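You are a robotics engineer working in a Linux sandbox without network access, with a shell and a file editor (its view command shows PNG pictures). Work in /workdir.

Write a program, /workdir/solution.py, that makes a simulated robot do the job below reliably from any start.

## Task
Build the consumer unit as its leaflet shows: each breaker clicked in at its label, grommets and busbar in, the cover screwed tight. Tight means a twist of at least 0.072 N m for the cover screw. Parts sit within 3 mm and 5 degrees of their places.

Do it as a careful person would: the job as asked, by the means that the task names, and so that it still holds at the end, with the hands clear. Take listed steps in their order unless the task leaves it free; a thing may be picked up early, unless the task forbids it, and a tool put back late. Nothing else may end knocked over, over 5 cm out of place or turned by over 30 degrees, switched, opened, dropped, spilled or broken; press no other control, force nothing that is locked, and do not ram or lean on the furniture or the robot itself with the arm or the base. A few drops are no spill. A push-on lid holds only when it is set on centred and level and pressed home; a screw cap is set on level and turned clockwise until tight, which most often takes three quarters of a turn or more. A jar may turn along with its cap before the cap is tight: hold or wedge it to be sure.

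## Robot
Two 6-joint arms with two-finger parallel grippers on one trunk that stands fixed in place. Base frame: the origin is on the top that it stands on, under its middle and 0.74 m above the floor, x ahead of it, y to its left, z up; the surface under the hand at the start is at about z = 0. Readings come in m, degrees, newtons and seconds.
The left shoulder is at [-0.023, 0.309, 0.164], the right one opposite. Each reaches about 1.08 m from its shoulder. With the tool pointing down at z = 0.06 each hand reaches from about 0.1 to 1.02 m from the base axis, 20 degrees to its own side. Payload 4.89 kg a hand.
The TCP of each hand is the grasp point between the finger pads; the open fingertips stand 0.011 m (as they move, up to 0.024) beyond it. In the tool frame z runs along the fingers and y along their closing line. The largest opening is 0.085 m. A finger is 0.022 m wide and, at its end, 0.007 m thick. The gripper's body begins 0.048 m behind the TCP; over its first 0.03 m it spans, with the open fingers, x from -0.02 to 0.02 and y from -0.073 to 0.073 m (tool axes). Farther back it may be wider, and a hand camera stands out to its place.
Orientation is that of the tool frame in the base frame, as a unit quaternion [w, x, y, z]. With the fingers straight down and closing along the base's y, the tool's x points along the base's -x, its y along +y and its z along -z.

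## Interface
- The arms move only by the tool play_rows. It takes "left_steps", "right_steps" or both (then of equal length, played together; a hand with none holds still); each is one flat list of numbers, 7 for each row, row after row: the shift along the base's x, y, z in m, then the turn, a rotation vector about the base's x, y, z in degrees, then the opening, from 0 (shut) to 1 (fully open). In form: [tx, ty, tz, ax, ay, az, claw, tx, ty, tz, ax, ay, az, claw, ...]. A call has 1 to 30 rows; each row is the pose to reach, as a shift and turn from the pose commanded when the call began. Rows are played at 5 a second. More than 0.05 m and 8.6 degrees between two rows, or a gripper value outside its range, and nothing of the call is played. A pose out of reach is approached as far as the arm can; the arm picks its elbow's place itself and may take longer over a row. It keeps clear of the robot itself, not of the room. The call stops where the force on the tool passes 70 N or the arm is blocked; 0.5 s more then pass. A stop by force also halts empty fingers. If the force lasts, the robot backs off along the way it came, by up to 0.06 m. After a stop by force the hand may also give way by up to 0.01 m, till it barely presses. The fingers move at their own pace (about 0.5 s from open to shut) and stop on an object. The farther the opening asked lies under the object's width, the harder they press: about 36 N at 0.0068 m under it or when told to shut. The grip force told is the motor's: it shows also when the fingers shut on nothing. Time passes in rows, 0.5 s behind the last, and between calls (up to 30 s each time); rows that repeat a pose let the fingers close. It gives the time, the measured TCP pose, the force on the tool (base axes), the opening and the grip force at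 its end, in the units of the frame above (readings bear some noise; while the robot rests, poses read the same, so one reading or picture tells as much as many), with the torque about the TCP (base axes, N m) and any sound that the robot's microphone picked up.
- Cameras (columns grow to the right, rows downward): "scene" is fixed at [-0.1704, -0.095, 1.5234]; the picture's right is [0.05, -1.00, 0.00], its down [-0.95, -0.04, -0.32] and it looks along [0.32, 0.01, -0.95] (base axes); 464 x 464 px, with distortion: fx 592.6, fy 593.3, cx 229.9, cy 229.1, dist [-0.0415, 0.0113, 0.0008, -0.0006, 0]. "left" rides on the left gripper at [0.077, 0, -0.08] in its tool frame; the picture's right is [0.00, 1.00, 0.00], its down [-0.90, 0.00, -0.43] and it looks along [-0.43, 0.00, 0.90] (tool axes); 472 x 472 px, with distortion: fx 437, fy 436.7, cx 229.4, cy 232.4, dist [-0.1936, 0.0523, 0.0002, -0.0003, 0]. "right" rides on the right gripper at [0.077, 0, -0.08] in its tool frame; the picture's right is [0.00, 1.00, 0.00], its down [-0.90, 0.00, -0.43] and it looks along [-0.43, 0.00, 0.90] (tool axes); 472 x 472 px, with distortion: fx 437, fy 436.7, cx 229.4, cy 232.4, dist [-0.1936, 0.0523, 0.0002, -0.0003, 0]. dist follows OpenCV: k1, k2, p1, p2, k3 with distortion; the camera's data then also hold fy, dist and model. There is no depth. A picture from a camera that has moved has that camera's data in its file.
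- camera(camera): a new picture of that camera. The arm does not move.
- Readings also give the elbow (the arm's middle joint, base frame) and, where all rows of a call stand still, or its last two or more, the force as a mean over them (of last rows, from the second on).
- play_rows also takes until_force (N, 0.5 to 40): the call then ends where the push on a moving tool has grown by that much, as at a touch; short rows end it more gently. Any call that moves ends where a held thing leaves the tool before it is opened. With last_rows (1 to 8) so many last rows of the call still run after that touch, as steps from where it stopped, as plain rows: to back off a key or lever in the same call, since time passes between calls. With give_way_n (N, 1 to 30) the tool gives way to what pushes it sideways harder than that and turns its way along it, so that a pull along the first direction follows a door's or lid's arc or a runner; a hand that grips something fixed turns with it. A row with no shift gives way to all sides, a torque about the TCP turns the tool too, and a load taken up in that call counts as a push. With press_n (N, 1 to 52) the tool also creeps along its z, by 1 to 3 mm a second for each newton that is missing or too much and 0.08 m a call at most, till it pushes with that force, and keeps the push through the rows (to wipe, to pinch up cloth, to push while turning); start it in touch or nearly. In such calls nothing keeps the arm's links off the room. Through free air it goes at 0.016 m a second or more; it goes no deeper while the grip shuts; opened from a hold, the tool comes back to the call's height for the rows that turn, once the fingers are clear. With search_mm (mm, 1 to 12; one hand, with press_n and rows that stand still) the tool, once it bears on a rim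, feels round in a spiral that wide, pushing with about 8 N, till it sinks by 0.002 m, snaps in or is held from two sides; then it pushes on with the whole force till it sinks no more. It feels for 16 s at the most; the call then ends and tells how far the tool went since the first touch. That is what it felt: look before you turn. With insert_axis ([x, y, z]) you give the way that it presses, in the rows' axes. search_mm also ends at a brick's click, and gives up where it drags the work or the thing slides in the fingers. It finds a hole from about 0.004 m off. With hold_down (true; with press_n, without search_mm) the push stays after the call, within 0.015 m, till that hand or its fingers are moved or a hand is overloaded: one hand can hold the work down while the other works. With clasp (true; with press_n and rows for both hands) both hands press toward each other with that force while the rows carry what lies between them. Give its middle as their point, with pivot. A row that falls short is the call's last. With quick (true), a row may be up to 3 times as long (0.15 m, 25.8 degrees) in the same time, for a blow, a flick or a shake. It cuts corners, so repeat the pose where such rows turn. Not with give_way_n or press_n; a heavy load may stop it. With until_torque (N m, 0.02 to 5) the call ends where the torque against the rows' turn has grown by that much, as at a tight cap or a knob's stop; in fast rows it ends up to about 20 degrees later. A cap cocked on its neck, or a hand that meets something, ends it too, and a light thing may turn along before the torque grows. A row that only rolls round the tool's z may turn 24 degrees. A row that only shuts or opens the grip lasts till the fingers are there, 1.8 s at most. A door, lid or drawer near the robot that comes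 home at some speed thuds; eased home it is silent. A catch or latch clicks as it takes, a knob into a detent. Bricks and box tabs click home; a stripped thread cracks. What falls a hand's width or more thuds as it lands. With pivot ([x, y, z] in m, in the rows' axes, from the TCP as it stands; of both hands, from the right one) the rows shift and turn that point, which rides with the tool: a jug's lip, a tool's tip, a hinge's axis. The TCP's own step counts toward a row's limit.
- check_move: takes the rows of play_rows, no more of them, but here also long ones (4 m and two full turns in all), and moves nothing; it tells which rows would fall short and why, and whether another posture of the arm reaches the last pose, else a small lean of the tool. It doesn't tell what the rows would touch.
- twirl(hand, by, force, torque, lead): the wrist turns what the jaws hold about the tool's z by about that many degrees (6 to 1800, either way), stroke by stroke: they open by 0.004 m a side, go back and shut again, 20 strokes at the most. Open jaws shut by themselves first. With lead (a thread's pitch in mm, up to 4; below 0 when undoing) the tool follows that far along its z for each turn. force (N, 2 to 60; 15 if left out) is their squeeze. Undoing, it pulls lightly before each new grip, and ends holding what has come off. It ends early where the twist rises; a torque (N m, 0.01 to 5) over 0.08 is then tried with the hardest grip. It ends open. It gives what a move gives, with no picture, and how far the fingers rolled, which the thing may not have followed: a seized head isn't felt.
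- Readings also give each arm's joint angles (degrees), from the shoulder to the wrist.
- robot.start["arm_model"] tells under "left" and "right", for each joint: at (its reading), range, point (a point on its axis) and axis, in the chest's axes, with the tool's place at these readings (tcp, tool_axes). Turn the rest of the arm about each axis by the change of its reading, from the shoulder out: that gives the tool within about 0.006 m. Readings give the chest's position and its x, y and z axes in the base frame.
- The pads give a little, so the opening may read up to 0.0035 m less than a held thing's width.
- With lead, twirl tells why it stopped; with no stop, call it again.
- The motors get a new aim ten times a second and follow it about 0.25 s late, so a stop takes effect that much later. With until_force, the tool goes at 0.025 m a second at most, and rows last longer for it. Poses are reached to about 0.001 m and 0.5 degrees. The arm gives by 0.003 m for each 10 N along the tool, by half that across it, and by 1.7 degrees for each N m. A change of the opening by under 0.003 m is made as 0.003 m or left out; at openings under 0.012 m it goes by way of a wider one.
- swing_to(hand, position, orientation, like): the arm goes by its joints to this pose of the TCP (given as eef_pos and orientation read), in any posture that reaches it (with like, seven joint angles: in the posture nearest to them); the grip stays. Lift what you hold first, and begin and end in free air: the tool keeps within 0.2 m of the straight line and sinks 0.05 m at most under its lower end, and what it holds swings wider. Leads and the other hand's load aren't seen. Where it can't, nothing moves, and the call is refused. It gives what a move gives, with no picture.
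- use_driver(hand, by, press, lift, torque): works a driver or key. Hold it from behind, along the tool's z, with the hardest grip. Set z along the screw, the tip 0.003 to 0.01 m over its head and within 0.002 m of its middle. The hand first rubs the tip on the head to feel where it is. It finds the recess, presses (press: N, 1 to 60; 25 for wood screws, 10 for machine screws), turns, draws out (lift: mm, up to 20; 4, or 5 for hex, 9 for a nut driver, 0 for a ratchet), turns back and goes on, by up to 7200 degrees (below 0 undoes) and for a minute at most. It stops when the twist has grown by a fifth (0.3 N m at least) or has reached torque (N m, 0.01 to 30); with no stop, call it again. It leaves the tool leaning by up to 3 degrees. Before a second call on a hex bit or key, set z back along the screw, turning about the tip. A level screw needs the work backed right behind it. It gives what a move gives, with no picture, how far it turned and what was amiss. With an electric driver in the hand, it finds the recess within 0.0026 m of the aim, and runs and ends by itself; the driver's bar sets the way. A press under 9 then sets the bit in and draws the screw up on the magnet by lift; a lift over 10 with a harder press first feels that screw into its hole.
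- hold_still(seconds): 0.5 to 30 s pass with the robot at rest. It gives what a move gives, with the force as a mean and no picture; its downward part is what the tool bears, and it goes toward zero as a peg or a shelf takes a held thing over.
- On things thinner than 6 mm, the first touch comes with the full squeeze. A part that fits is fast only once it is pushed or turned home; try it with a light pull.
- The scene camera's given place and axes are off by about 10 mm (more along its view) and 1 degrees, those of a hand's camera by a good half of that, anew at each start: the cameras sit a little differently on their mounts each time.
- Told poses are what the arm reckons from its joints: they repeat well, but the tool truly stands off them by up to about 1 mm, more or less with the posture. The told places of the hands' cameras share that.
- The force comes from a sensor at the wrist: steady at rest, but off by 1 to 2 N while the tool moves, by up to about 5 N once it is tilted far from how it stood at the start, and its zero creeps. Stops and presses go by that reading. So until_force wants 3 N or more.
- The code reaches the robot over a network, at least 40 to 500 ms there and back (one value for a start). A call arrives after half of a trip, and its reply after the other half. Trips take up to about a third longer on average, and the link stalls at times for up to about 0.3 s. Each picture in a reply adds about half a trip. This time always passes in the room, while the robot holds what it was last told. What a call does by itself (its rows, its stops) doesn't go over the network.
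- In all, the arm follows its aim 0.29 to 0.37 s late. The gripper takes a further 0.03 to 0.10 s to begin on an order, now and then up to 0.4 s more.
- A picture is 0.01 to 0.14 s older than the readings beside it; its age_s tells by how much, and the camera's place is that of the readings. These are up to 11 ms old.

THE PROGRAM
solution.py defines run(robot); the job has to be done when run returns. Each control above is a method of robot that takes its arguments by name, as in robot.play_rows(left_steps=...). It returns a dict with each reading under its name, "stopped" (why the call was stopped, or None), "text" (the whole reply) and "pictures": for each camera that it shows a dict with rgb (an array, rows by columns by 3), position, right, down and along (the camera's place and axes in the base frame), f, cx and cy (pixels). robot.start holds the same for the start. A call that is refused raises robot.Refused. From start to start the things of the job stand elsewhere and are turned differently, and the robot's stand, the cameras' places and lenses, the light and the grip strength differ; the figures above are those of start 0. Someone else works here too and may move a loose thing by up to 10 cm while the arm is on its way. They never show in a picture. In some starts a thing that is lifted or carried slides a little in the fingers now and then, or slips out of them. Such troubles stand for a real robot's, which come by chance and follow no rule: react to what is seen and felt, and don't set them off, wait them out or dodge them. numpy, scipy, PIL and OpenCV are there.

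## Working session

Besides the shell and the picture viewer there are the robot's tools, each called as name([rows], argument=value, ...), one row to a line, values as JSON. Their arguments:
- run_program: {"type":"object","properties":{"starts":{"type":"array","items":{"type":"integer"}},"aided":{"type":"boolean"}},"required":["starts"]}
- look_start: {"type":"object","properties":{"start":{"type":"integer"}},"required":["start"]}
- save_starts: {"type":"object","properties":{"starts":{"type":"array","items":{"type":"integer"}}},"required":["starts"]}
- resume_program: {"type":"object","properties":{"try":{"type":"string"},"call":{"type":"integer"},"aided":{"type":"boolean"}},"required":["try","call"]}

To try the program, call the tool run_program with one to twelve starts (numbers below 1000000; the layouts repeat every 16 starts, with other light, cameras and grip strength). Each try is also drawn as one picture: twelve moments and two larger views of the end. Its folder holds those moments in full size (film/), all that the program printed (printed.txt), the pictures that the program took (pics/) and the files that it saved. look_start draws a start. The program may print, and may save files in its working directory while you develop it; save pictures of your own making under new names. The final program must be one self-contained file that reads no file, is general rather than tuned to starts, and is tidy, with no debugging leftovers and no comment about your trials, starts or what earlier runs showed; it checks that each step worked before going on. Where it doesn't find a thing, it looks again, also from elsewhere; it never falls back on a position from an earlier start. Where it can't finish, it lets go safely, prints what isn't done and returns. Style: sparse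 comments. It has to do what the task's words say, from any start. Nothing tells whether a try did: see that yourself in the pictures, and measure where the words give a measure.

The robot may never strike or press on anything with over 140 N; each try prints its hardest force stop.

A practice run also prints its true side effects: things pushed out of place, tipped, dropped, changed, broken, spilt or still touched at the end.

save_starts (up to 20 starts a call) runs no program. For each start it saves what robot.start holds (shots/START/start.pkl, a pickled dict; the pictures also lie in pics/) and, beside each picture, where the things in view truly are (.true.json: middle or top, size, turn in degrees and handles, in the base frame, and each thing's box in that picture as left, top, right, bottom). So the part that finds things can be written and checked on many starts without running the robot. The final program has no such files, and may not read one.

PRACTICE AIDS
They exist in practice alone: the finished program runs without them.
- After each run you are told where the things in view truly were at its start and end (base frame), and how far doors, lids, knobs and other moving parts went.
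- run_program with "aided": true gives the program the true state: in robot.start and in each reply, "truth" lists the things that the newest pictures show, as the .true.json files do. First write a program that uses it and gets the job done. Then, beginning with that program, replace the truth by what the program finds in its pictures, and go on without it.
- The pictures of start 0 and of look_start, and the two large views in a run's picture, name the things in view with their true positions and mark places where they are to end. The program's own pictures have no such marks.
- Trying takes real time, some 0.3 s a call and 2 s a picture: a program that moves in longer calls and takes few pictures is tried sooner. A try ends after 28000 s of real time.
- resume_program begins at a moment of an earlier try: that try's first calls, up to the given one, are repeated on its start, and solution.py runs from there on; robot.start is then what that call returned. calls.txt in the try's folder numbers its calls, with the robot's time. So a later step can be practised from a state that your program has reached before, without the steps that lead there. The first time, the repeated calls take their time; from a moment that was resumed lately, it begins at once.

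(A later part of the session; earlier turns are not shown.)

run_program(starts=[265,266,267,268,269,270,271,272])

```text
start 265: the program ran to its end; ended at 1579 s after 532 calls; force stops 0; side effects: none; picture: runs/079_start265/film.png
truly, at the start (base frame, m): comb busbar middle [0.182, -0.067, 0.005], turned 8.0 degrees; consumer unit cover middle [0.378, 0.325, 0.013], turned -85.0 degrees; main switch middle [0.295, -0.41, 0.018], turned 44.0 degrees; earth leakage breaker middle [0.158, -0.141, 0.018], turned -133.0 degrees; oven breaker middle [0.144, -0.228, 0.041], turned -75.0 degrees; hob breaker middle [0.299, -0.155, 0.041], turned -84.0 degrees; socket breaker middle [0.348, -0.307, 0.041], turned -100.0 degrees; fan breaker middle [0.267, -0.227, 0.041], turned -111.0 degrees; lighting breaker middle [0.387, -0.253, 0.041], turned -68.0 degrees; blanking piece middle [0.189, -0.3, 0.036], turned -96.0 degrees; cover screw middle [0.259, 0.364, 0.004], turned 175.0 degrees; electric cross screwdriver middle [0.508, -0.229, 0.159], turned -71.0 degrees; way bar (green end pushed in: it drives in; red: o middle [0.503, -0.231, 0.108], slid to 0.005 (shut -0.005, open 0.005); electric cross screwdriver shaft middle [0.508, -0.229, 0.055], turned to 0.0 degrees (shut 0.0, open 360.0); consumer unit leaflet middle [0.602, 0.105, 0.133], turned -88.0 degrees; tool block middle [0.509, -0.229, 0.035], turned -71.0 degrees
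truly, at the end (base frame, m): cable grommet middle [0.429, -0.024, 0.067], turned -90.0 degrees; cable grommet middle [0.429, 0.095, 0.067], turned -89.0 degrees; cable grommet middle [0.429, 0.035, 0.067], turned -90.0 degrees; consumer unit cover middle [0.355, 0.035, 0.09], turned -90.0 degrees; main switch middle [0.355, 0.107, 0.058], turned -90.0 degrees; earth leakage breaker middle [0.355, 0.071, 0.058], turned -90.0 degrees; oven breaker middle [0.355, 0.044, 0.058], turned -90.0 degrees; hob breaker middle [0.355, 0.026, 0.058], turned -90.0 degrees; socket breaker middle [0.355, 0.008, 0.058], turned -89.0 degrees; fan breaker middle [0.355, -0.01, 0.058], turned -90.0 degrees; lighting breaker middle [0.355, -0.028, 0.058], turned -90.0 degrees; blanking piece middle [0.355, -0.046, 0.053], turned 90.0 degrees; cover screw middle [0.355, -0.069, 0.081], turned 162.0 degrees; cover screw middle [0.355, 0.139, 0.081], turned -32.0 degrees
truly, parts that move: way bar (green end pushed in: it drives in; red: o slides from -5 (shut) to 5 (open) mm: 5 at the start, 5 to 5 on the way, 5 at the end; electric cross screwdriver shaft turns from 0 (shut) to 360 (open) degrees: 0 at the start, 0 to 0 on the way, 0 at the end
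The consumer unit is built.

start 266: the program ran to its end; ended at 1349 s after 521 calls; force stops 0; side effects: none; picture: runs/079_start266/film.png
truly, at the start (base frame, m): comb busbar middle [0.16, -0.05, 0.014], turned 83.0 degrees; cable grommet middle [0.12, 0.23, 0.015], turned 90.0 degrees; cable grommet middle [0.11, 0.147, 0.015], turned 113.0 degrees; cable grommet middle [0.247, 0.092, 0.015], turned -47.0 degrees; consumer unit cover middle [0.341, 0.286, 0.013], turned -90.0 degrees; main switch middle [0.09, -0.161, 0.018], turned -116.0 degrees; earth leakage breaker middle [0.252, -0.164, 0.041], turned -163.0 degrees; oven breaker middle [0.189, -0.317, 0.041], turned -96.0 degrees; hob breaker middle [0.387, -0.206, 0.041], turned -110.0 degrees; socket breaker middle [0.396, -0.415, 0.041], turned -59.0 degrees; fan breaker middle [0.342, -0.299, 0.041], turned -92.0 degrees; lighting breaker middle [0.266, -0.253, 0.041], turned -101.0 degrees; blanking piece middle [0.266, -0.397, 0.036], turned -78.0 degrees; electric cross screwdriver middle [0.482, -0.29, 0.159], turned -84.0 degrees; way bar (green end pushed in: it drives in; red: o middle [0.478, -0.291, 0.108], slid to 0.005 (shut -0.005, open 0.005); consumer unit leaflet middle [0.561, 0.027, 0.133], turned -89.0 degrees
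truly, at the end (base frame, m): consumer unit cover middle [0.355, -0.015, 0.09], turned -90.0 degrees; main switch middle [0.355, 0.057, 0.058], turned -90.0 degrees; earth leakage breaker middle [0.355, 0.021, 0.058], turned -90.0 degrees; oven breaker middle [0.355, -0.006, 0.058], turned -90.0 degrees; hob breaker middle [0.355, -0.024, 0.058], turned -90.0 degrees; socket breaker middle [0.355, -0.042, 0.058], turned -90.0 degrees; fan breaker middle [0.355, -0.06, 0.058], turned -90.0 degrees; lighting breaker middle [0.355, -0.078, 0.058], turned -90.0 degrees; blanking piece middle [0.355, -0.096, 0.053], turned 90.0 degrees; cover screw middle [0.355, -0.119, 0.081], turned 159.0 degrees
truly, parts that move: way bar (green end pushed in: it drives in; red: o slides from -5 (shut) to 5 (open) mm: 5 at the start, 5 to 5 on the way, 5 at the end; electric cross screwdriver shaft turns from 0 (shut) to 360 (open) degrees: 0 at the start, 0 to 0 on the way, 0 at the end
Trying again: the grommet won't go in.
The consumer unit is built.

start 267: the program ran to its end; ended at 1469 s after 525 calls; force stops 0; side effects: none; picture: runs/079_start267/film.png
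truly, at the start (base frame, m): comb busbar middle [0.094, -0.014, 0.014], turned -74.0 degrees; cable grommet middle [0.147, 0.28, 0.015], turned 123.0 degrees; cable grommet middle [0.147, 0.209, 0.015], turned -80.0 degrees; consumer unit cover middle [0.362, 0.267, 0.013], turned -96.0 degrees; main switch middle [0.482, -0.426, 0.018], turned 27.0 degrees; earth leakage breaker middle [0.142, -0.157, 0.018], turned 19.0 degrees; oven breaker middle [0.306, -0.311, 0.041], turned -82.0 degrees; hob breaker middle [0.361, -0.208, 0.041], turned -70.0 degrees; socket breaker middle [0.328, -0.422, 0.041], turned -95.0 degrees; fan breaker middle [0.186, -0.273, 0.041], turned -108.0 degrees; lighting breaker middle [0.392, -0.271, 0.041], turned -89.0 degrees; blanking piece middle [0.186, -0.333, 0.036], turned -109.0 degrees; electric cross screwdriver middle [0.491, -0.283, 0.159], turned -101.0 degrees; way bar (green end pushed in: it drives in; red: o middle [0.487, -0.282, 0.108], slid to 0.005 (shut -0.005, open 0.005); electric cross screwdriver shaft middle [0.492, -0.283, 0.055], turned to 0.0 degrees (shut 0.0, open 360.0); tool block middle [0.492, -0.283, 0.035], turned -101.0 degrees
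truly, at the end (base frame, m): cable grommet middle [0.429, 0.045, 0.067], turned 90.0 degrees; cable grommet middle [0.429, -0.015, 0.067], turned 90.0 degrees; cable grommet middle [0.429, -0.075, 0.067], turned -89.0 degrees; consumer unit cover middle [0.355, -0.015, 0.09], turned -90.0 degrees; main switch middle [0.355, 0.057, 0.058], turned -90.0 degrees; earth leakage breaker middle [0.355, 0.021, 0.058], turned -90.0 degrees; oven breaker middle [0.355, -0.006, 0.058], turned -90.0 degrees; hob breaker middle [0.355, -0.024, 0.058], turned -90.0 degrees; socket breaker middle [0.355, -0.042, 0.058], turned -90.0 degrees; fan breaker middle [0.355, -0.06, 0.058], turned -90.0 degrees; lighting breaker middle [0.355, -0.078, 0.058], turned -90.0 degrees; blanking piece middle [0.355, -0.096, 0.053], turned 90.0 degrees; cover screw middle [0.355, -0.119, 0.081], turned 134.0 degrees; cover screw middle [0.355, 0.089, 0.081], turned -26.0 degrees
truly, parts that move: way bar (green end pushed in: it drives in; red: o slides from -5 (shut) to 5 (open) mm: 5 at the start, 5 to 5 on the way, 5 at the end; electric cross screwdriver shaft turns from 0 (shut) to 360 (open) degrees: 0 at the start, 0 to 0 on the way, 0 at the end
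Trying again: the main switch slipped.
Trying again: the main switch slipped.
The consumer unit is built.

start 268: the program ran to its end; ended at 1492 s after 541 calls; force stops 0; side effects: none; picture: runs/079_start268/film.png
truly, at the start (base frame, m): comb busbar middle [0.129, -0.042, 0.014], turned -33.0 degrees; cable grommet middle [0.097, 0.177, 0.015], turned -2.0 degrees; cable grommet middle [0.175, 0.155, 0.015], turned -164.0 degrees; cable grommet middle [0.101, 0.025, 0.015], turned -148.0 degrees; consumer unit cover middle [0.373, 0.295, 0.013], turned -108.0 degrees; main switch middle [0.359, -0.318, 0.041], turned -87.0 degrees; earth leakage breaker middle [0.15, -0.212, 0.018], turned 172.0 degrees; oven breaker middle [0.183, -0.326, 0.041], turned -97.0 degrees; hob breaker middle [0.369, -0.203, 0.041], turned -87.0 degrees; socket breaker middle [0.355, -0.419, 0.041], turned -91.0 degrees; fan breaker middle [0.253, -0.274, 0.041], turned -96.0 degrees; lighting breaker middle [0.422, -0.264, 0.041], turned -89.0 degrees; blanking piece middle [0.336, -0.382, 0.036], turned -89.0 degrees; cover screw middle [0.182, 0.401, 0.003], turned 50.0 degrees; electric cross screwdriver middle [0.523, -0.306, 0.159], turned -94.0 degrees; way bar (green end pushed in: it drives in; red: o middle [0.519, -0.305, 0.108], slid to 0.005 (shut -0.005, open 0.005)
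truly, at the end (base frame, m): consumer unit cover middle [0.355, -0.015, 0.09], turned -90.0 degrees; main switch middle [0.355, 0.057, 0.058], turned -90.0 degrees; earth leakage breaker middle [0.355, 0.021, 0.058], turned -90.0 degrees; oven breaker middle [0.355, -0.006, 0.058], turned -90.0 degrees; hob breaker middle [0.355, -0.024, 0.058], turned -90.0 degrees; socket breaker middle [0.355, -0.042, 0.058], turned -90.0 degrees; fan breaker middle [0.355, -0.06, 0.058], turned -90.0 degrees; lighting breaker middle [0.355, -0.078, 0.058], turned -90.0 degrees; blanking piece middle [0.355, -0.096, 0.053], turned -90.0 degrees; cover screw middle [0.355, -0.119, 0.081], turned 146.0 degrees
truly, parts that move: way bar (green end pushed in: it drives in; red: o slides from -5 (shut) to 5 (open) mm: 5 at the start, 5 to 5 on the way, 5 at the end; electric cross screwdriver shaft turns from 0 (shut) to 360 (open) degrees: 0 at the start, 0 to 0 on the way, 0 at the end
Trying again: the grommet slipped.
The consumer unit is built.

start 269: the program ran to its end; ended at 1245 s after 473 calls; force stops 0; side effects: none; picture: runs/079_start269/film.png
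truly, at the start (base frame, m): comb busbar middle [0.21, -0.021, 0.021], turned -90.0 degrees; cable grommet middle [0.052, 0.154, 0.015], turned -49.0 degrees; cable grommet middle [0.292, 0.17, 0.015], turned 26.0 degrees; cable grommet middle [0.21, 0.1, 0.023], turned -90.0 degrees; consumer unit cover middle [0.415, 0.359, 0.013], turned 7.0 degrees; main switch middle [0.283, -0.449, 0.018], turned -133.0 degrees; earth leakage breaker middle [0.151, -0.184, 0.018], turned -108.0 degrees; oven breaker middle [0.228, -0.316, 0.041], turned -82.0 degrees; hob breaker middle [0.257, -0.184, 0.041], turned -102.0 degrees; socket breaker middle [0.353, -0.312, 0.041], turned -103.0 degrees; fan breaker middle [0.258, -0.228, 0.041], turned -89.0 degrees; lighting breaker middle [0.359, -0.204, 0.041], turned -96.0 degrees; electric cross screwdriver middle [0.49, -0.275, 0.159], turned -123.0 degrees; way bar (green end pushed in: it drives in; red: o middle [0.486, -0.273, 0.108], slid to 0.005 (shut -0.005, open 0.005); electric cross screwdriver shaft middle [0.491, -0.276, 0.055], turned to 0.0 degrees (shut 0.0, open 360.0); tool block middle [0.491, -0.276, 0.035], turned -123.0 degrees
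truly, at the end (base frame, m): cable grommet middle [0.428, 0.046, 0.067], turned -91.0 degrees; cable grommet middle [0.429, -0.015, 0.067], turned 90.0 degrees; cable grommet middle [0.429, -0.074, 0.067], turned -90.0 degrees; consumer unit cover middle [0.355, -0.015, 0.09], turned -90.0 degrees; main switch middle [0.355, 0.057, 0.058], turned -90.0 degrees; earth leakage breaker middle [0.355, 0.021, 0.058], turned -90.0 degrees; oven breaker middle [0.355, -0.006, 0.058], turned -90.0 degrees; hob breaker middle [0.355, -0.024, 0.058], turned -90.0 degrees; socket breaker middle [0.355, -0.042, 0.058], turned -90.0 degrees; fan breaker middle [0.355, -0.06, 0.058], turned -90.0 degrees; lighting breaker middle [0.355, -0.078, 0.058], turned -90.0 degrees; blanking piece middle [0.355, -0.096, 0.053], turned 90.0 degrees; cover screw middle [0.355, 0.089, 0.081], turned 42.0 degrees; cover screw middle [0.355, -0.119, 0.081], turned 141.0 degrees
truly, parts that move: way bar (green end pushed in: it drives in; red: o slides from -5 (shut) to 5 (open) mm: 5 at the start, 5 to 5 on the way, 5 at the end; electric cross screwdriver shaft turns from 0 (shut) to 360 (open) degrees: 0 at the start, 0 to 0 on the way, 0 at the end
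The consumer unit is built.

start 270: the program ran to its end; ended at 1535 s after 506 calls; force stops 0; side effects: none; picture: runs/079_start270/film.png
truly, at the start (base frame, m): comb busbar middle [0.125, -0.204, 0.014], turned 132.0 degrees; cable grommet middle [0.118, -0.012, 0.015], turned -158.0 degrees; cable grommet middle [0.176, -0.111, 0.015], turned -113.0 degrees; cable grommet middle [0.06, -0.169, 0.015], turned -105.0 degrees; consumer unit cover middle [0.378, 0.077, 0.013], turned 113.0 degrees; main switch middle [0.414, -0.521, 0.041], turned -89.0 degrees; earth leakage breaker middle [0.216, -0.383, 0.018], turned 176.0 degrees; hob breaker middle [0.438, -0.411, 0.041], turned -84.0 degrees; socket breaker middle [0.388, -0.582, 0.041], turned -112.0 degrees; lighting breaker middle [0.362, -0.46, 0.041], turned -96.0 degrees; cover screw middle [0.093, 0.116, 0.003], turned 71.0 degrees; consumer unit leaflet middle [0.612, -0.16, 0.133], turned -89.0 degrees; electric cross screwdriver middle [0.56, -0.489, 0.159], turned -79.0 degrees; way bar (green end pushed in: it drives in; red: o middle [0.555, -0.49, 0.108], slid to 0.005 (shut -0.005, open 0.005)
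truly, at the end (base frame, m): consumer unit cover middle [0.355, -0.214, 0.09], turned -90.0 degrees; main switch middle [0.355, -0.143, 0.058], turned -90.0 degrees; earth leakage breaker middle [0.355, -0.179, 0.058], turned -90.0 degrees; oven breaker middle [0.355, -0.206, 0.058], turned -90.0 degrees; hob breaker middle [0.355, -0.224, 0.058], turned -90.0 degrees; socket breaker middle [0.355, -0.242, 0.058], turned -90.0 degrees; fan breaker middle [0.355, -0.26, 0.058], turned -90.0 degrees; lighting breaker middle [0.355, -0.278, 0.058], turned -90.0 degrees; blanking piece middle [0.355, -0.296, 0.053], turned 90.0 degrees; cover screw middle [0.355, -0.111, 0.081], turned 13.0 degrees
truly, parts that move: way bar (green end pushed in: it drives in; red: o slides from -5 (shut) to 5 (open) mm: 5 at the start, 5 to 5 on the way, 5 at the end; electric cross screwdriver shaft turns from 0 (shut) to 360 (open) degrees: 0 at the start, -4698.1 to 0 on the way, -4698.1 at the end
The consumer unit is built.

start 271: the program ran to its end; ended at 1465 s after 507 calls; force stops 0; side effects: none; picture: runs/079_start271/film.png
truly, at the start (base frame, m): comb busbar middle [0.187, -0.122, 0.014], turned -179.0 degrees; cable grommet middle [0.077, 0.11, 0.015], turned 39.0 degrees; cable grommet middle [0.131, 0.148, 0.015], turned 77.0 degrees; cable grommet middle [0.111, 0.058, 0.015], turned -94.0 degrees; consumer unit cover middle [0.355, 0.27, 0.013], turned -90.0 degrees; main switch middle [0.359, -0.322, 0.041], turned -94.0 degrees; earth leakage breaker middle [0.031, -0.141, 0.018], turned -66.0 degrees; oven breaker middle [0.143, -0.272, 0.041], turned -69.0 degrees; hob breaker middle [0.495, -0.175, 0.041], turned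 -89.0 degrees; socket breaker middle [0.255, -0.414, 0.041], turned -81.0 degrees; fan breaker middle [0.269, -0.196, 0.041], turned -106.0 degrees; lighting breaker middle [0.381, -0.22, 0.041], turned -94.0 degrees; blanking piece middle [0.213, -0.36, 0.036], turned -81.0 degrees; cover screw middle [0.165, 0.241, 0.003], turned -104.0 degrees; consumer unit leaflet middle [0.564, 0.064, 0.133], turned -91.0 degrees; electric cross screwdriver middle [0.517, -0.307, 0.159], turned -112.0 degrees
truly, at the end (base frame, m): cable grommet middle [0.429, 0.045, 0.067], turned 90.0 degrees; cable grommet middle [0.429, -0.075, 0.067], turned 90.0 degrees; cable grommet middle [0.429, -0.015, 0.067], turned -90.0 degrees; consumer unit cover middle [0.355, -0.015, 0.09], turned -90.0 degrees; main switch middle [0.355, 0.057, 0.058], turned -90.0 degrees; earth leakage breaker middle [0.355, 0.021, 0.058], turned -90.0 degrees; oven breaker middle [0.355, -0.006, 0.058], turned -90.0 degrees; hob breaker middle [0.355, -0.024, 0.058], turned -90.0 degrees; socket breaker middle [0.355, -0.042, 0.058], turned -90.0 degrees; fan breaker middle [0.355, -0.06, 0.058], turned -90.0 degrees; lighting breaker middle [0.355, -0.078, 0.058], turned -90.0 degrees; blanking piece middle [0.355, -0.096, 0.053], turned 90.0 degrees; cover screw middle [0.355, -0.119, 0.081], turned 139.0 degrees; cover screw middle [0.355, 0.089, 0.081], turned -56.0 degrees
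truly, parts that move: way bar (green end pushed in: it drives in; red: o slides from -5 (shut) to 5 (open) mm: 5 at the start, 5 to 5 on the way, 5 at the end; electric cross screwdriver shaft turns from 0 (shut) to 360 (open) degrees: 0 at the start, 0 to 0 on the way, 0 at the end
Trying again: something is in the way of the earth leakage breaker.
Trying again: the earth leakage breaker slipped.
The consumer unit is built.

start 272: the program ran to its end; ended at 1365 s after 522 calls; force stops 0; side effects: none; picture: runs/079_start272/film.png
truly, at the start (base frame, m): comb busbar middle [0.121, 0.03, 0.014], turned 97.0 degrees; cable grommet middle [0.248, 0.208, 0.015], turned -46.0 degrees; cable grommet middle [0.084, 0.134, 0.015], turned -62.0 degrees; cable grommet middle [0.175, 0.102, 0.015], turned 36.0 degrees; consumer unit cover middle [0.376, 0.268, 0.013], turned -92.0 degrees; main switch middle [0.485, -0.407, 0.018], turned 166.0 degrees; earth leakage breaker middle [0.183, -0.152, 0.018], turned 86.0 degrees; oven breaker middle [0.184, -0.325, 0.041], turned -94.0 degrees; hob breaker middle [0.436, -0.18, 0.041], turned -83.0 degrees; socket breaker middle [0.371, -0.32, 0.041], turned -82.0 degrees; fan breaker middle [0.188, -0.236, 0.041], turned -96.0 degrees; lighting breaker middle [0.303, -0.24, 0.041], turned -104.0 degrees; blanking piece middle [0.235, -0.376, 0.036], turned -106.0 degrees; electric cross screwdriver middle [0.492, -0.271, 0.159], turned -72.0 degrees; way bar (green end pushed in: it drives in; red: o middle [0.488, -0.273, 0.108], slid to 0.005 (shut -0.005, open 0.005); consumer unit leaflet middle [0.6, 0.086, 0.133], turned -86.0 degrees
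truly, at the end (base frame, m): consumer unit cover middle [0.355, -0.015, 0.09], turned -90.0 degrees; main switch middle [0.355, 0.057, 0.058], turned -90.0 degrees; earth leakage breaker middle [0.355, 0.021, 0.058], turned -90.0 degrees; oven breaker middle [0.355, -0.006, 0.058], turned -90.0 degrees; hob breaker middle [0.355, -0.024, 0.058], turned -90.0 degrees; socket breaker middle [0.355, -0.042, 0.058], turned -90.0 degrees; fan breaker middle [0.355, -0.06, 0.058], turned -90.0 degrees; lighting breaker middle [0.355, -0.078, 0.058], turned -90.0 degrees; blanking piece middle [0.355, -0.096, 0.053], turned 90.0 degrees; cover screw middle [0.355, -0.119, 0.081], turned 156.0 degrees
truly, parts that move: way bar (green end pushed in: it drives in; red: o slides from -5 (shut) to 5 (open) mm: 5 at the start, 5 to 5 on the way, 5 at the end; electric cross screwdriver shaft turns from 0 (shut) to 360 (open) degrees: 0 at the start, 0 to 0 on the way, 0 at the end
Trying again: the main switch slipped.
Trying again: the oven breaker slipped.
The consumer unit is built.
```

```bash
cd /workdir; cmp solution.py /tmp/final_079.py && echo same; wc solution.py; ls
```

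```text
same
  2493  16143 124598 solution.py
dev
pics
runs
shots
solution.py
src
start0
v
```

run_program(starts=[273,274,275,276,277,278])

```text
start 273: the program ran to its end; ended at 1350 s after 478 calls; force stops 0; side effects: none; picture: runs/080_start273/film.png
truly, at the start (base frame, m): comb busbar middle [0.121, -0.15, 0.014], turned -179.0 degrees; cable grommet middle [0.244, 0.178, 0.015], turned -133.0 degrees; cable grommet middle [0.115, 0.008, 0.015], turned -24.0 degrees; consumer unit cover middle [0.375, 0.305, 0.013], turned -81.0 degrees; main switch middle [0.234, -0.488, 0.018], turned -167.0 degrees; earth leakage breaker middle [0.133, -0.244, 0.018], turned -26.0 degrees; oven breaker middle [0.25, -0.308, 0.041], turned -95.0 degrees; hob breaker middle [0.348, -0.188, 0.041], turned -95.0 degrees; socket breaker middle [0.386, -0.424, 0.041], turned -72.0 degrees; fan breaker middle [0.251, -0.236, 0.041], turned -92.0 degrees; lighting breaker middle [0.38, -0.294, 0.041], turned -63.0 degrees; blanking piece middle [0.26, -0.388, 0.036], turned -67.0 degrees; cover screw middle [0.254, 0.265, 0.003], turned 82.0 degrees; electric cross screwdriver middle [0.482, -0.302, 0.159], turned -85.0 degrees; way bar (green end pushed in: it drives in; red: o middle [0.478, -0.302, 0.108], slid to 0.005 (shut -0.005, open 0.005); electric cross screwdriver shaft middle [0.483, -0.301, 0.055], turned to 0.0 degrees (shut 0.0, open 360.0)
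truly, at the end (base frame, m): consumer unit cover middle [0.355, -0.015, 0.09], turned -90.0 degrees; main switch middle [0.355, 0.057, 0.058], turned -90.0 degrees; earth leakage breaker middle [0.355, 0.021, 0.058], turned -90.0 degrees; oven breaker middle [0.355, -0.006, 0.058], turned -90.0 degrees; hob breaker middle [0.355, -0.024, 0.058], turned -90.0 degrees; socket breaker middle [0.355, -0.042, 0.058], turned -90.0 degrees; fan breaker middle [0.355, -0.06, 0.058], turned -90.0 degrees; lighting breaker middle [0.355, -0.078, 0.058], turned -90.0 degrees; blanking piece middle [0.355, -0.096, 0.053], turned 90.0 degrees; cover screw middle [0.355, -0.119, 0.081], turned 160.0 degrees
truly, parts that move: way bar (green end pushed in: it drives in; red: o slides from -5 (shut) to 5 (open) mm: 5 at the start, 5 to 5 on the way, 5 at the end; electric cross screwdriver shaft turns from 0 (shut) to 360 (open) degrees: 0 at the start, 0 to 0 on the way, 0 at the end
Trying again: the screw slipped.
The consumer unit is built.

start 274: the program ran to its end; ended at 1213 s after 477 calls; force stops 0; side effects: none; picture: runs/080_start274/film.png
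truly, at the start (base frame, m): comb busbar middle [0.132, 0.036, 0.014], turned 50.0 degrees; cable grommet middle [0.149, 0.242, 0.015], turned -23.0 degrees; cable grommet middle [0.21, 0.16, 0.023], turned -90.0 degrees; cable grommet middle [0.21, 0.1, 0.023], turned -90.0 degrees; consumer unit cover middle [0.361, 0.274, 0.013], turned -97.0 degrees; main switch middle [0.02, -0.166, 0.018], turned 127.0 degrees; earth leakage breaker middle [0.189, -0.136, 0.018], turned 76.0 degrees; oven breaker middle [0.223, -0.306, 0.041], turned -87.0 degrees; hob breaker middle [0.383, -0.212, 0.041], turned -89.0 degrees; socket breaker middle [0.376, -0.358, 0.041], turned -86.0 degrees; fan breaker middle [0.261, -0.24, 0.041], turned -82.0 degrees; lighting breaker middle [0.381, -0.29, 0.041], turned -66.0 degrees; blanking piece middle [0.146, -0.256, 0.036], turned -80.0 degrees; electric cross screwdriver middle [0.504, -0.285, 0.159], turned -108.0 degrees; consumer unit leaflet middle [0.579, 0.022, 0.133], turned -90.0 degrees; way bar (green end pushed in: it drives in; red: o middle [0.5, -0.283, 0.108], slid to 0.005 (shut -0.005, open 0.005)
truly, at the end (base frame, m): cable grommet middle [0.429, -0.075, 0.067], turned -90.0 degrees; cable grommet middle [0.428, -0.014, 0.067], turned -90.0 degrees; cable grommet middle [0.429, 0.045, 0.067], turned -90.0 degrees; consumer unit cover middle [0.355, -0.015, 0.09], turned -90.0 degrees; main switch middle [0.355, 0.057, 0.058], turned -90.0 degrees; earth leakage breaker middle [0.355, 0.021, 0.058], turned -90.0 degrees; oven breaker middle [0.355, -0.006, 0.058], turned -90.0 degrees; hob breaker middle [0.355, -0.024, 0.058], turned -90.0 degrees; socket breaker middle [0.355, -0.042, 0.058], turned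 -90.0 degrees; fan breaker middle [0.355, -0.06, 0.058], turned -90.0 degrees; lighting breaker middle [0.355, -0.077, 0.058], turned -90.0 degrees; blanking piece middle [0.355, -0.096, 0.053], turned 90.0 degrees; cover screw middle [0.355, 0.089, 0.081], turned 36.0 degrees; cover screw middle [0.355, -0.119, 0.081], turned 134.0 degrees
truly, parts that move: way bar (green end pushed in: it drives in; red: o slides from -5 (shut) to 5 (open) mm: 5 at the start, 5 to 5 on the way, 5 at the end; electric cross screwdriver shaft turns from 0 (shut) to 360 (open) degrees: 0 at the start, 0 to 0 on the way, 0 at the end
Trying again: the lighting breaker slipped.
The consumer unit is built.

start 275: the program ran to its end; ended at 1325 s after 511 calls; force stops 0; side effects: none; picture: runs/080_start275/film.png
truly, at the start (base frame, m): comb busbar middle [0.106, 0.051, 0.014], turned 134.0 degrees; cable grommet middle [0.262, 0.238, 0.015], turned 82.0 degrees; cable grommet middle [0.102, 0.137, 0.015], turned -57.0 degrees; cable grommet middle [0.246, 0.083, 0.015], turned 167.0 degrees; consumer unit cover middle [0.362, 0.369, 0.013], turned -89.0 degrees; main switch middle [0.228, -0.435, 0.018], turned -102.0 degrees; earth leakage breaker middle [0.135, -0.06, 0.018], turned 73.0 degrees; oven breaker middle [0.2, -0.149, 0.041], turned -107.0 degrees; hob breaker middle [0.369, -0.144, 0.041], turned -95.0 degrees; socket breaker middle [0.413, -0.27, 0.041], turned -114.0 degrees; fan breaker middle [0.229, -0.235, 0.041], turned -69.0 degrees; lighting breaker middle [0.332, -0.192, 0.041], turned -98.0 degrees; blanking piece middle [0.348, -0.353, 0.036], turned -69.0 degrees; electric cross screwdriver middle [0.532, -0.26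, 0.159], turned -65.0 degrees; way bar (green end pushed in: it drives in; red: o middle [0.528, -0.262, 0.108], slid to 0.005 (shut -0.005, open 0.005); electric cross screwdriver shaft middle [0.533, -0.26, 0.055], turned to 0.0 degrees (shut 0.0, open 360.0)
truly, at the end (base frame, m): cable grommet middle [0.429, 0.095, 0.067], turned 90.0 degrees; cable grommet middle [0.429, 0.035, 0.067], turned -90.0 degrees; cable grommet middle [0.429, -0.025, 0.067], turned 90.0 degrees; consumer unit cover middle [0.355, 0.035, 0.09], turned -90.0 degrees; main switch middle [0.355, 0.107, 0.058], turned -90.0 degrees; earth leakage breaker middle [0.355, 0.071, 0.058], turned -90.0 degrees; oven breaker middle [0.355, 0.044, 0.058], turned -90.0 degrees; hob breaker middle [0.355, 0.026, 0.058], turned -90.0 degrees; socket breaker middle [0.355, 0.008, 0.058], turned -89.0 degrees; fan breaker middle [0.355, -0.01, 0.058], turned -90.0 degrees; lighting breaker middle [0.355, -0.028, 0.058], turned -90.0 degrees; blanking piece middle [0.355, -0.046, 0.053], turned 90.0 degrees; cover screw middle [0.355, 0.139, 0.081], turned -51.0 degrees; cover screw middle [0.355, -0.069, 0.081], turned 137.0 degrees
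truly, parts that move: way bar (green end pushed in: it drives in; red: o slides from -5 (shut) to 5 (open) mm: 5 at the start, 5 to 5 on the way, 5 at the end; electric cross screwdriver shaft turns from 0 (shut) to 360 (open) degrees: 0 at the start, 0 to 0 on the way, 0 at the end
The consumer unit is built.

start 276: the program ran to its end; ended at 1419 s after 487 calls; force stops 0; side effects: none; picture: runs/080_start276/film.png
truly, at the start (base frame, m): comb busbar middle [0.161, -0.038, 0.014], turned -83.0 degrees; cable grommet middle [0.145, 0.254, 0.015], turned 129.0 degrees; cable grommet middle [0.094, 0.112, 0.015], turned 75.0 degrees; consumer unit cover middle [0.35, 0.3, 0.013], turned -106.0 degrees; main switch middle [0.347, -0.442, 0.018], turned -132.0 degrees; earth leakage breaker middle [0.092, -0.128, 0.018], turned 18.0 degrees; oven breaker middle [0.21, -0.208, 0.041], turned -71.0 degrees; hob breaker middle [0.44, -0.195, 0.041], turned -103.0 degrees; socket breaker middle [0.366, -0.362, 0.041], turned -111.0 degrees; fan breaker middle [0.219, -0.307, 0.041], turned -93.0 degrees; lighting breaker middle [0.336, -0.225, 0.041], turned -94.0 degrees; consumer unit leaflet middle [0.614, 0.016, 0.133], turned -92.0 degrees; electric cross screwdriver middle [0.502, -0.294, 0.159], turned -80.0 degrees; way bar (green end pushed in: it drives in; red: o middle [0.498, -0.294, 0.108], slid to 0.005 (shut -0.005, open 0.005); box leaflet middle [0.831, -0.19, 0.133], turned 90.0 degrees; electric cross screwdriver shaft middle [0.503, -0.293, 0.055], turned to 0.0 degrees (shut 0.0, open 360.0)
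truly, at the end (base frame, m): cable grommet middle [0.429, -0.075, 0.067], turned 90.0 degrees; cable grommet middle [0.429, -0.015, 0.067], turned 90.0 degrees; cable grommet middle [0.428, 0.045, 0.067], turned -90.0 degrees; consumer unit cover middle [0.355, -0.015, 0.09], turned -90.0 degrees; main switch middle [0.355, 0.057, 0.058], turned -90.0 degrees; earth leakage breaker middle [0.355, 0.021, 0.058], turned -90.0 degrees; oven breaker middle [0.355, -0.006, 0.058], turned -90.0 degrees; hob breaker middle [0.355, -0.024, 0.058], turned -90.0 degrees; socket breaker middle [0.355, -0.042, 0.058], turned -90.0 degrees; fan breaker middle [0.355, -0.06, 0.058], turned -90.0 degrees; lighting breaker middle [0.355, -0.078, 0.058], turned -90.0 degrees; blanking piece middle [0.355, -0.096, 0.053], turned 90.0 degrees; cover screw middle [0.355, 0.089, 0.081], turned -36.0 degrees; cover screw middle [0.355, -0.119, 0.081], turned 159.0 degrees
truly, parts that move: way bar (green end pushed in: it drives in; red: o slides from -5 (shut) to 5 (open) mm: 5 at the start, 5 to 5 on the way, 5 at the end; electric cross screwdriver shaft turns from 0 (shut) to 360 (open) degrees: 0 at the start, 0 to 0 on the way, 0 at the end
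The consumer unit is built.

start 277: the program ran to its end; ended at 1417 s after 483 calls; force stops 0; side effects: none; picture: runs/080_start277/film.png
truly, at the start (base frame, m): comb busbar middle [0.128, -0.077, 0.014], turned 109.0 degrees; cable grommet middle [0.129, 0.079, 0.015], turned 105.0 degrees; cable grommet middle [0.261, 0.14, 0.015], turned 22.0 degrees; cable grommet middle [0.178, 0.1, 0.015], turned -120.0 degrees; consumer unit cover middle [0.346, 0.303, 0.013], turned 106.0 degrees; main switch middle [0.446, -0.407, 0.018], turned 55.0 degrees; earth leakage breaker middle [0.159, -0.204, 0.018], turned -20.0 degrees; oven breaker middle [0.321, -0.326, 0.041], turned -88.0 degrees; hob breaker middle [0.285, -0.198, 0.041], turned -77.0 degrees; socket breaker middle [0.286, -0.407, 0.041], turned -103.0 degrees; fan breaker middle [0.256, -0.252, 0.041], turned -80.0 degrees; lighting breaker middle [0.415, -0.193, 0.041], turned -108.0 degrees; electric cross screwdriver middle [0.522, -0.266, 0.159], turned -94.0 degrees; way bar (green end pushed in: it drives in; red: o middle [0.518, -0.266, 0.108], slid to 0.005 (shut -0.005, open 0.005); consumer unit leaflet middle [0.57, 0.082, 0.133], turned -88.0 degrees; electric cross screwdriver shaft middle [0.523, -0.266, 0.055], turned to 0.0 degrees (shut 0.0, open 360.0)
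truly, at the end (base frame, m): cable grommet middle [0.429, -0.015, 0.067], turned 90.0 degrees; cable grommet middle [0.429, -0.074, 0.067], turned 90.0 degrees; cable grommet middle [0.429, 0.045, 0.067], turned -90.0 degrees; consumer unit cover middle [0.355, -0.015, 0.09], turned -90.0 degrees; main switch middle [0.355, 0.057, 0.058], turned -90.0 degrees; earth leakage breaker middle [0.355, 0.021, 0.058], turned -90.0 degrees; oven breaker middle [0.355, -0.006, 0.058], turned -90.0 degrees; hob breaker middle [0.355, -0.024, 0.058], turned -90.0 degrees; socket breaker middle [0.355, -0.042, 0.058], turned -90.0 degrees; fan breaker middle [0.355, -0.06, 0.058], turned -90.0 degrees; lighting breaker middle [0.355, -0.078, 0.058], turned -90.0 degrees; blanking piece middle [0.355, -0.096, 0.053], turned 90.0 degrees; cover screw middle [0.355, 0.089, 0.081], turned -34.0 degrees
truly, parts that move: way bar (green end pushed in: it drives in; red: o slides from -5 (shut) to 5 (open) mm: 5 at the start, 5 to 5 on the way, 5 at the end; electric cross screwdriver shaft turns from 0 (shut) to 360 (open) degrees: 0 at the start, 0 to 0 on the way, 0 at the end
The consumer unit is built.

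start 278: the program ran to its end; ended at 1584 s after 531 calls; force stops 0; side effects: none; picture: runs/080_start278/film.png
truly, at the start (base frame, m): comb busbar middle [0.12, -0.012, 0.014], turned 89.0 degrees; cable grommet middle [0.142, 0.229, 0.015], turned 0.0 degrees; cable grommet middle [0.327, 0.149, 0.015], turned 155.0 degrees; cable grommet middle [0.174, 0.061, 0.015], turned -52.0 degrees; consumer unit cover middle [0.36, 0.301, 0.013], turned 86.0 degrees; main switch middle [0.508, -0.409, 0.018], turned -46.0 degrees; earth leakage breaker middle [0.117, -0.177, 0.018], turned 95.0 degrees; oven breaker middle [0.377, -0.308, 0.041], turned -97.0 degrees; hob breaker middle [0.366, -0.209, 0.041], turned -107.0 degrees; socket breaker middle [0.379, -0.36, 0.041], turned -96.0 degrees; lighting breaker middle [0.259, -0.211, 0.041], turned -85.0 degrees; blanking piece middle [0.255, -0.369, 0.036], turned -103.0 degrees; electric cross screwdriver middle [0.531, -0.278, 0.159], turned -89.0 degrees; way bar (green end pushed in: it drives in; red: o middle [0.526, -0.278, 0.108], slid to 0.005 (shut -0.005, open 0.005); consumer unit leaflet middle [0.613, 0.033, 0.133], turned -93.0 degrees; electric cross screwdriver shaft middle [0.532, -0.278, 0.055], turned to 0.0 degrees (shut 0.0, open 360.0)
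truly, at the end (base frame, m): cable grommet middle [0.429, -0.075, 0.067], turned 90.0 degrees; cable grommet middle [0.429, -0.015, 0.067], turned 91.0 degrees; cable grommet middle [0.429, 0.045, 0.067], turned -90.0 degrees; consumer unit cover middle [0.355, -0.015, 0.09], turned -90.0 degrees; main switch middle [0.355, 0.057, 0.058], turned -90.0 degrees; earth leakage breaker middle [0.355, 0.021, 0.058], turned -90.0 degrees; oven breaker middle [0.355, -0.006, 0.058], turned -90.0 degrees; hob breaker middle [0.355, -0.024, 0.058], turned -90.0 degrees; socket breaker middle [0.355, -0.042, 0.058], turned -90.0 degrees; fan breaker middle [0.355, -0.06, 0.058], turned -90.0 degrees; lighting breaker middle [0.355, -0.078, 0.058], turned -90.0 degrees; blanking piece middle [0.355, -0.096, 0.053], turned 90.0 degrees; cover screw middle [0.355, 0.089, 0.081], turned -155.0 degrees
truly, parts that move: way bar (green end pushed in: it drives in; red: o slides from -5 (shut) to 5 (open) mm: 5 at the start, 5 to 5 on the way, 5 at the end; electric cross screwdriver shaft turns from 0 (shut) to 360 (open) degrees: 0 at the start, 0 to 0 on the way, 0 at the end
Trying again: the grommet has moved.
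Trying again: something is in the way of the earth leakage breaker.
Trying again: the screw slipped.
The consumer unit is built.
```

```bash
cd /workdir; cmp solution.py /tmp/final_079.py && echo same; cat /tmp/last.py; ls runs | tail -16; ls runs/080_start273 runs/080_start273/film; ls runs/080_start273/pics | tail -8; for r in runs/079_* runs/080_*; do echo "== $r"; cat $r/printed.txt; done
```

```text
same
import sys,glob,cv2,numpy as np
run=sys.argv[1]; n=int(sys.argv[2]) if sys.argv[2:] else 2
rows=[]
for d in sorted(glob.glob(f'/workdir/runs/{run}_start*')):
    ps=sorted(glob.glob(d+'/pics/*.png'))[-n:]
    ims=[cv2.resize(cv2.imread(p),(400,400)) for p in ps]
    for im,p in zip(ims,ps): cv2.putText(im,d[-3:]+' '+p.split('/')[-1],(5,20),0,0.6,(0,255,255),2)
    rows+=ims
while len(rows)%4: rows.append(np.zeros((400,400,3),np.uint8))
cv2.imwrite('/workdir/v/a.png',np.vstack([np.hstack(rows[i:i+4]) for i in range(0,len(rows),4)]))
077_start303
078_start303
079_start265
079_start266
079_start267
079_start268
079_start269
079_start270
079_start271
079_start272
080_start273
080_start274
080_start275
080_start276
080_start277
080_start278
runs/080_start273:
calls.txt
film
film.png
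pics
printed.txt
solution.py

runs/080_start273/film:
00_0s.png
01_38s.png
02_76s.png
03_149s.png
04_211s.png
05_304s.png
06_404s.png
07_578s.png
08_799s.png
09_1001s.png
10_1170s.png
11_1350s.png
511_right.json
511_right.png
517_right.json
517_right.png
521_right.json
521_right.png
528_right.json
528_right.png
== runs/079_start265
The consumer unit is built.
== runs/079_start266
Trying again: the grommet won't go in.
The consumer unit is built.
== runs/079_start267
Trying again: the main switch slipped.
Trying again: the main switch slipped.
The consumer unit is built.
== runs/079_start268
Trying again: the grommet slipped.
The consumer unit is built.
== runs/079_start269
The consumer unit is built.
== runs/079_start270
The consumer unit is built.
== runs/079_start271
Trying again: something is in the way of the earth leakage breaker.
Trying again: the earth leakage breaker slipped.
The consumer unit is built.
== runs/079_start272
Trying again: the main switch slipped.
Trying again: the oven breaker slipped.
The consumer unit is built.
== runs/080_start273
Trying again: the screw slipped.
The consumer unit is built.
== runs/080_start274
Trying again: the lighting breaker slipped.
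The consumer unit is built.
== runs/080_start275
The consumer unit is built.
== runs/080_start276
The consumer unit is built.
== runs/080_start277
The consumer unit is built.
== runs/080_start278
Trying again: the grommet has moved.
Trying again: something is in the way of the earth leakage breaker.
Trying again: the screw slipped.
The consumer unit is built.
```

View /workdir/runs/080_start273/film.png

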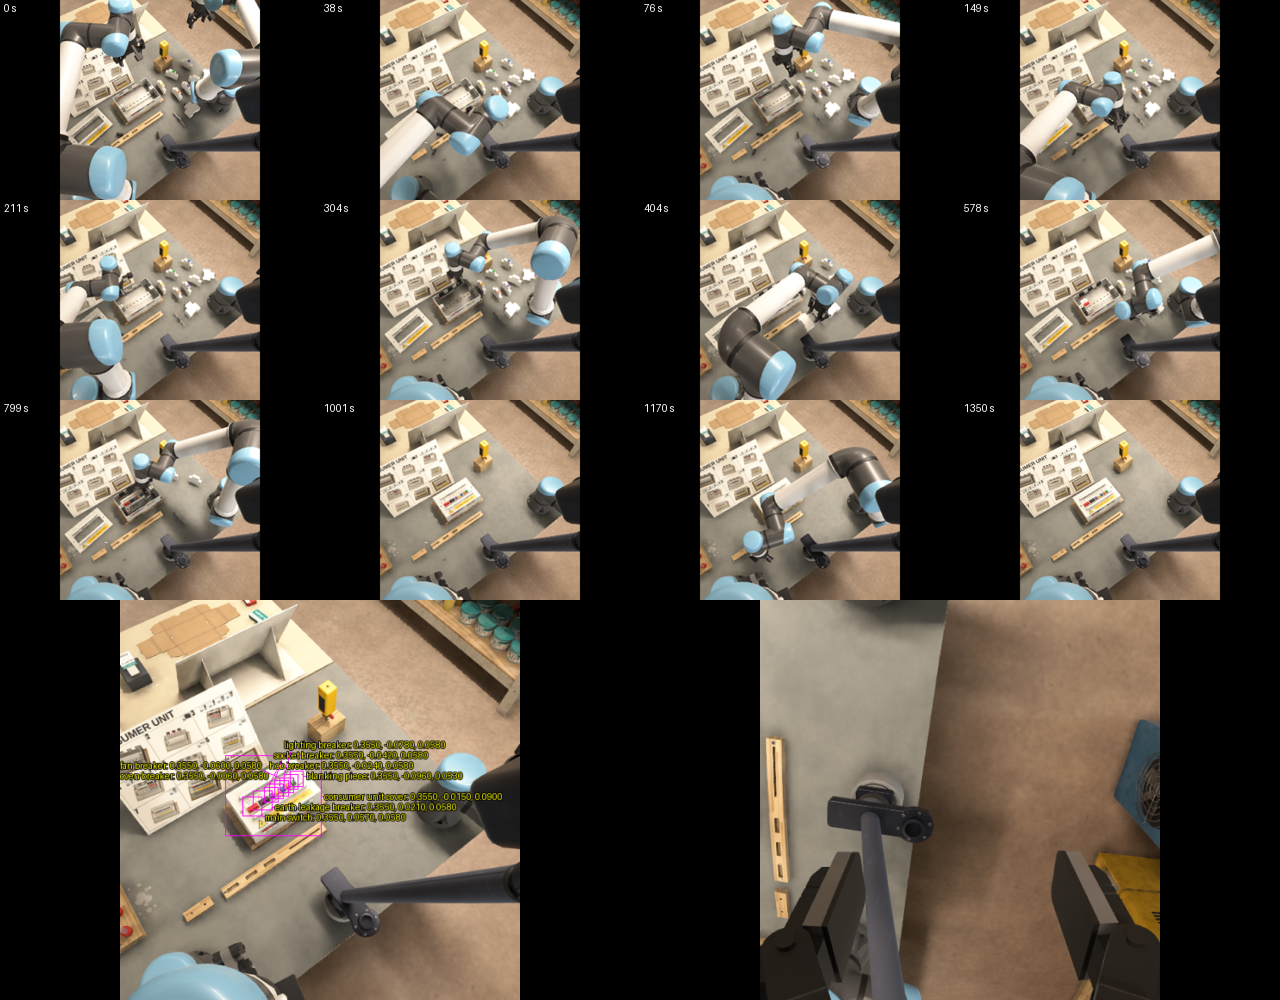

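```bash
cd /workdir; for r in runs/079_start269 runs/079_start27* runs/080_*; do echo "== $r"; grep -n -i "use_driver" $r/calls.txt | cut -c1-420; done; echo; tail -25 runs/080_start273/calls.txt | cut -c1-220; python3 /tmp/last.py 080 2
```

```text
== runs/079_start269
454:454 1173.0 s use_driver
464:464 1219.5 s use_driver
== runs/079_start270
487:487 1457.1 s use_driver
497:497 1505.8 s use_driver
== runs/079_start271
488:488 1389.5 s use_driver
498:498 1438.1 s use_driver
== runs/079_start272
503:503 1300.8 s use_driver
513:513 1342.2 s use_driver
== runs/080_start273
459:459 1281.0 s use_driver
469:469 1325.3 s use_driver
== runs/080_start274
458:458 1146.0 s use_driver
468:468 1187.6 s use_driver
== runs/080_start275
492:492 1255.5 s use_driver
502:502 1301.0 s use_driver
== runs/080_start276
468:468 1341.7 s use_driver
478:478 1392.3 s use_driver
== runs/080_start277
464:464 1345.3 s use_driver
474:474 1391.0 s use_driver
== runs/080_start278
512:512 1508.6 s use_driver
522:522 1557.7 s use_driver

454 1244.5 s play_rows
455 1248.4 s play_rows
456 1251.2 s play_rows
457 1251.6 s camera
458 1253.8 s play_rows
459 1281.0 s use_driver
460 1282.5 s play_rows
461 1284.7 s play_rows
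462 1287.1 s play_rows
463 1287.3 s camera
464 1289.9 s play_rows
465 1293.5 s play_rows
466 1296.2 s play_rows
467 1296.4 s camera
468 1298.5 s play_rows
469 1325.3 s use_driver
470 1327.0 s play_rows
471 1329.0 s play_rows
472 1331.3 s play_rows
473 1331.5 s camera
474 1337.2 s play_rows
475 1338.8 s play_rows
476 1343.0 s play_rows
477 1348.3 s play_rows
478 1349.9 s play_rows
```

```bash
cd /workdir; grep -n "def .*screw\|def .*drive\|def run\|use_driver" solution.py; sed -n '/^def run/,$p' solution.py; grep -n "open(\|pickle\|imwrite\|imread\|truth" solution.py | head
```

```text
1140:def screw_outline(T, eye):
1156:def match_screw(poses, shifts, views, others=()):
1186:def loose_screw(near, views, others, reach):
1317:def screw_kind():
1734:    def likely_screws(self, survey, most):
1821:    def find_screw(self, screw, specks):
2253:    def stand_in_hole(self, screw, move):
2382:    def gauge(self, driver, move):
2391:    def drive(self, driver, move, screw):
2404:            reply = arm.call("use_driver", hand=arm.name, by=5400, press=10, lift=4, torque=TIGHT_NM)
2412:    def return_driver(self, driver, move):
2430:        def finish(driver, move):
2473:    def screw():
2483:def run(robot):
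def run(robot):
    bench = Bench(robot)
    to_do = steps(bench)
    try:
        while to_do:
            to_do[0][1]()
            to_do.pop(0)
        print("The consumer unit is built.")
    except (Trouble, robot.Refused) as trouble:
        print(f"Stopped: {trouble}. Not done: {', '.join(name for name, _ in to_do)}.")
    Work(bench).clear_hands()
```

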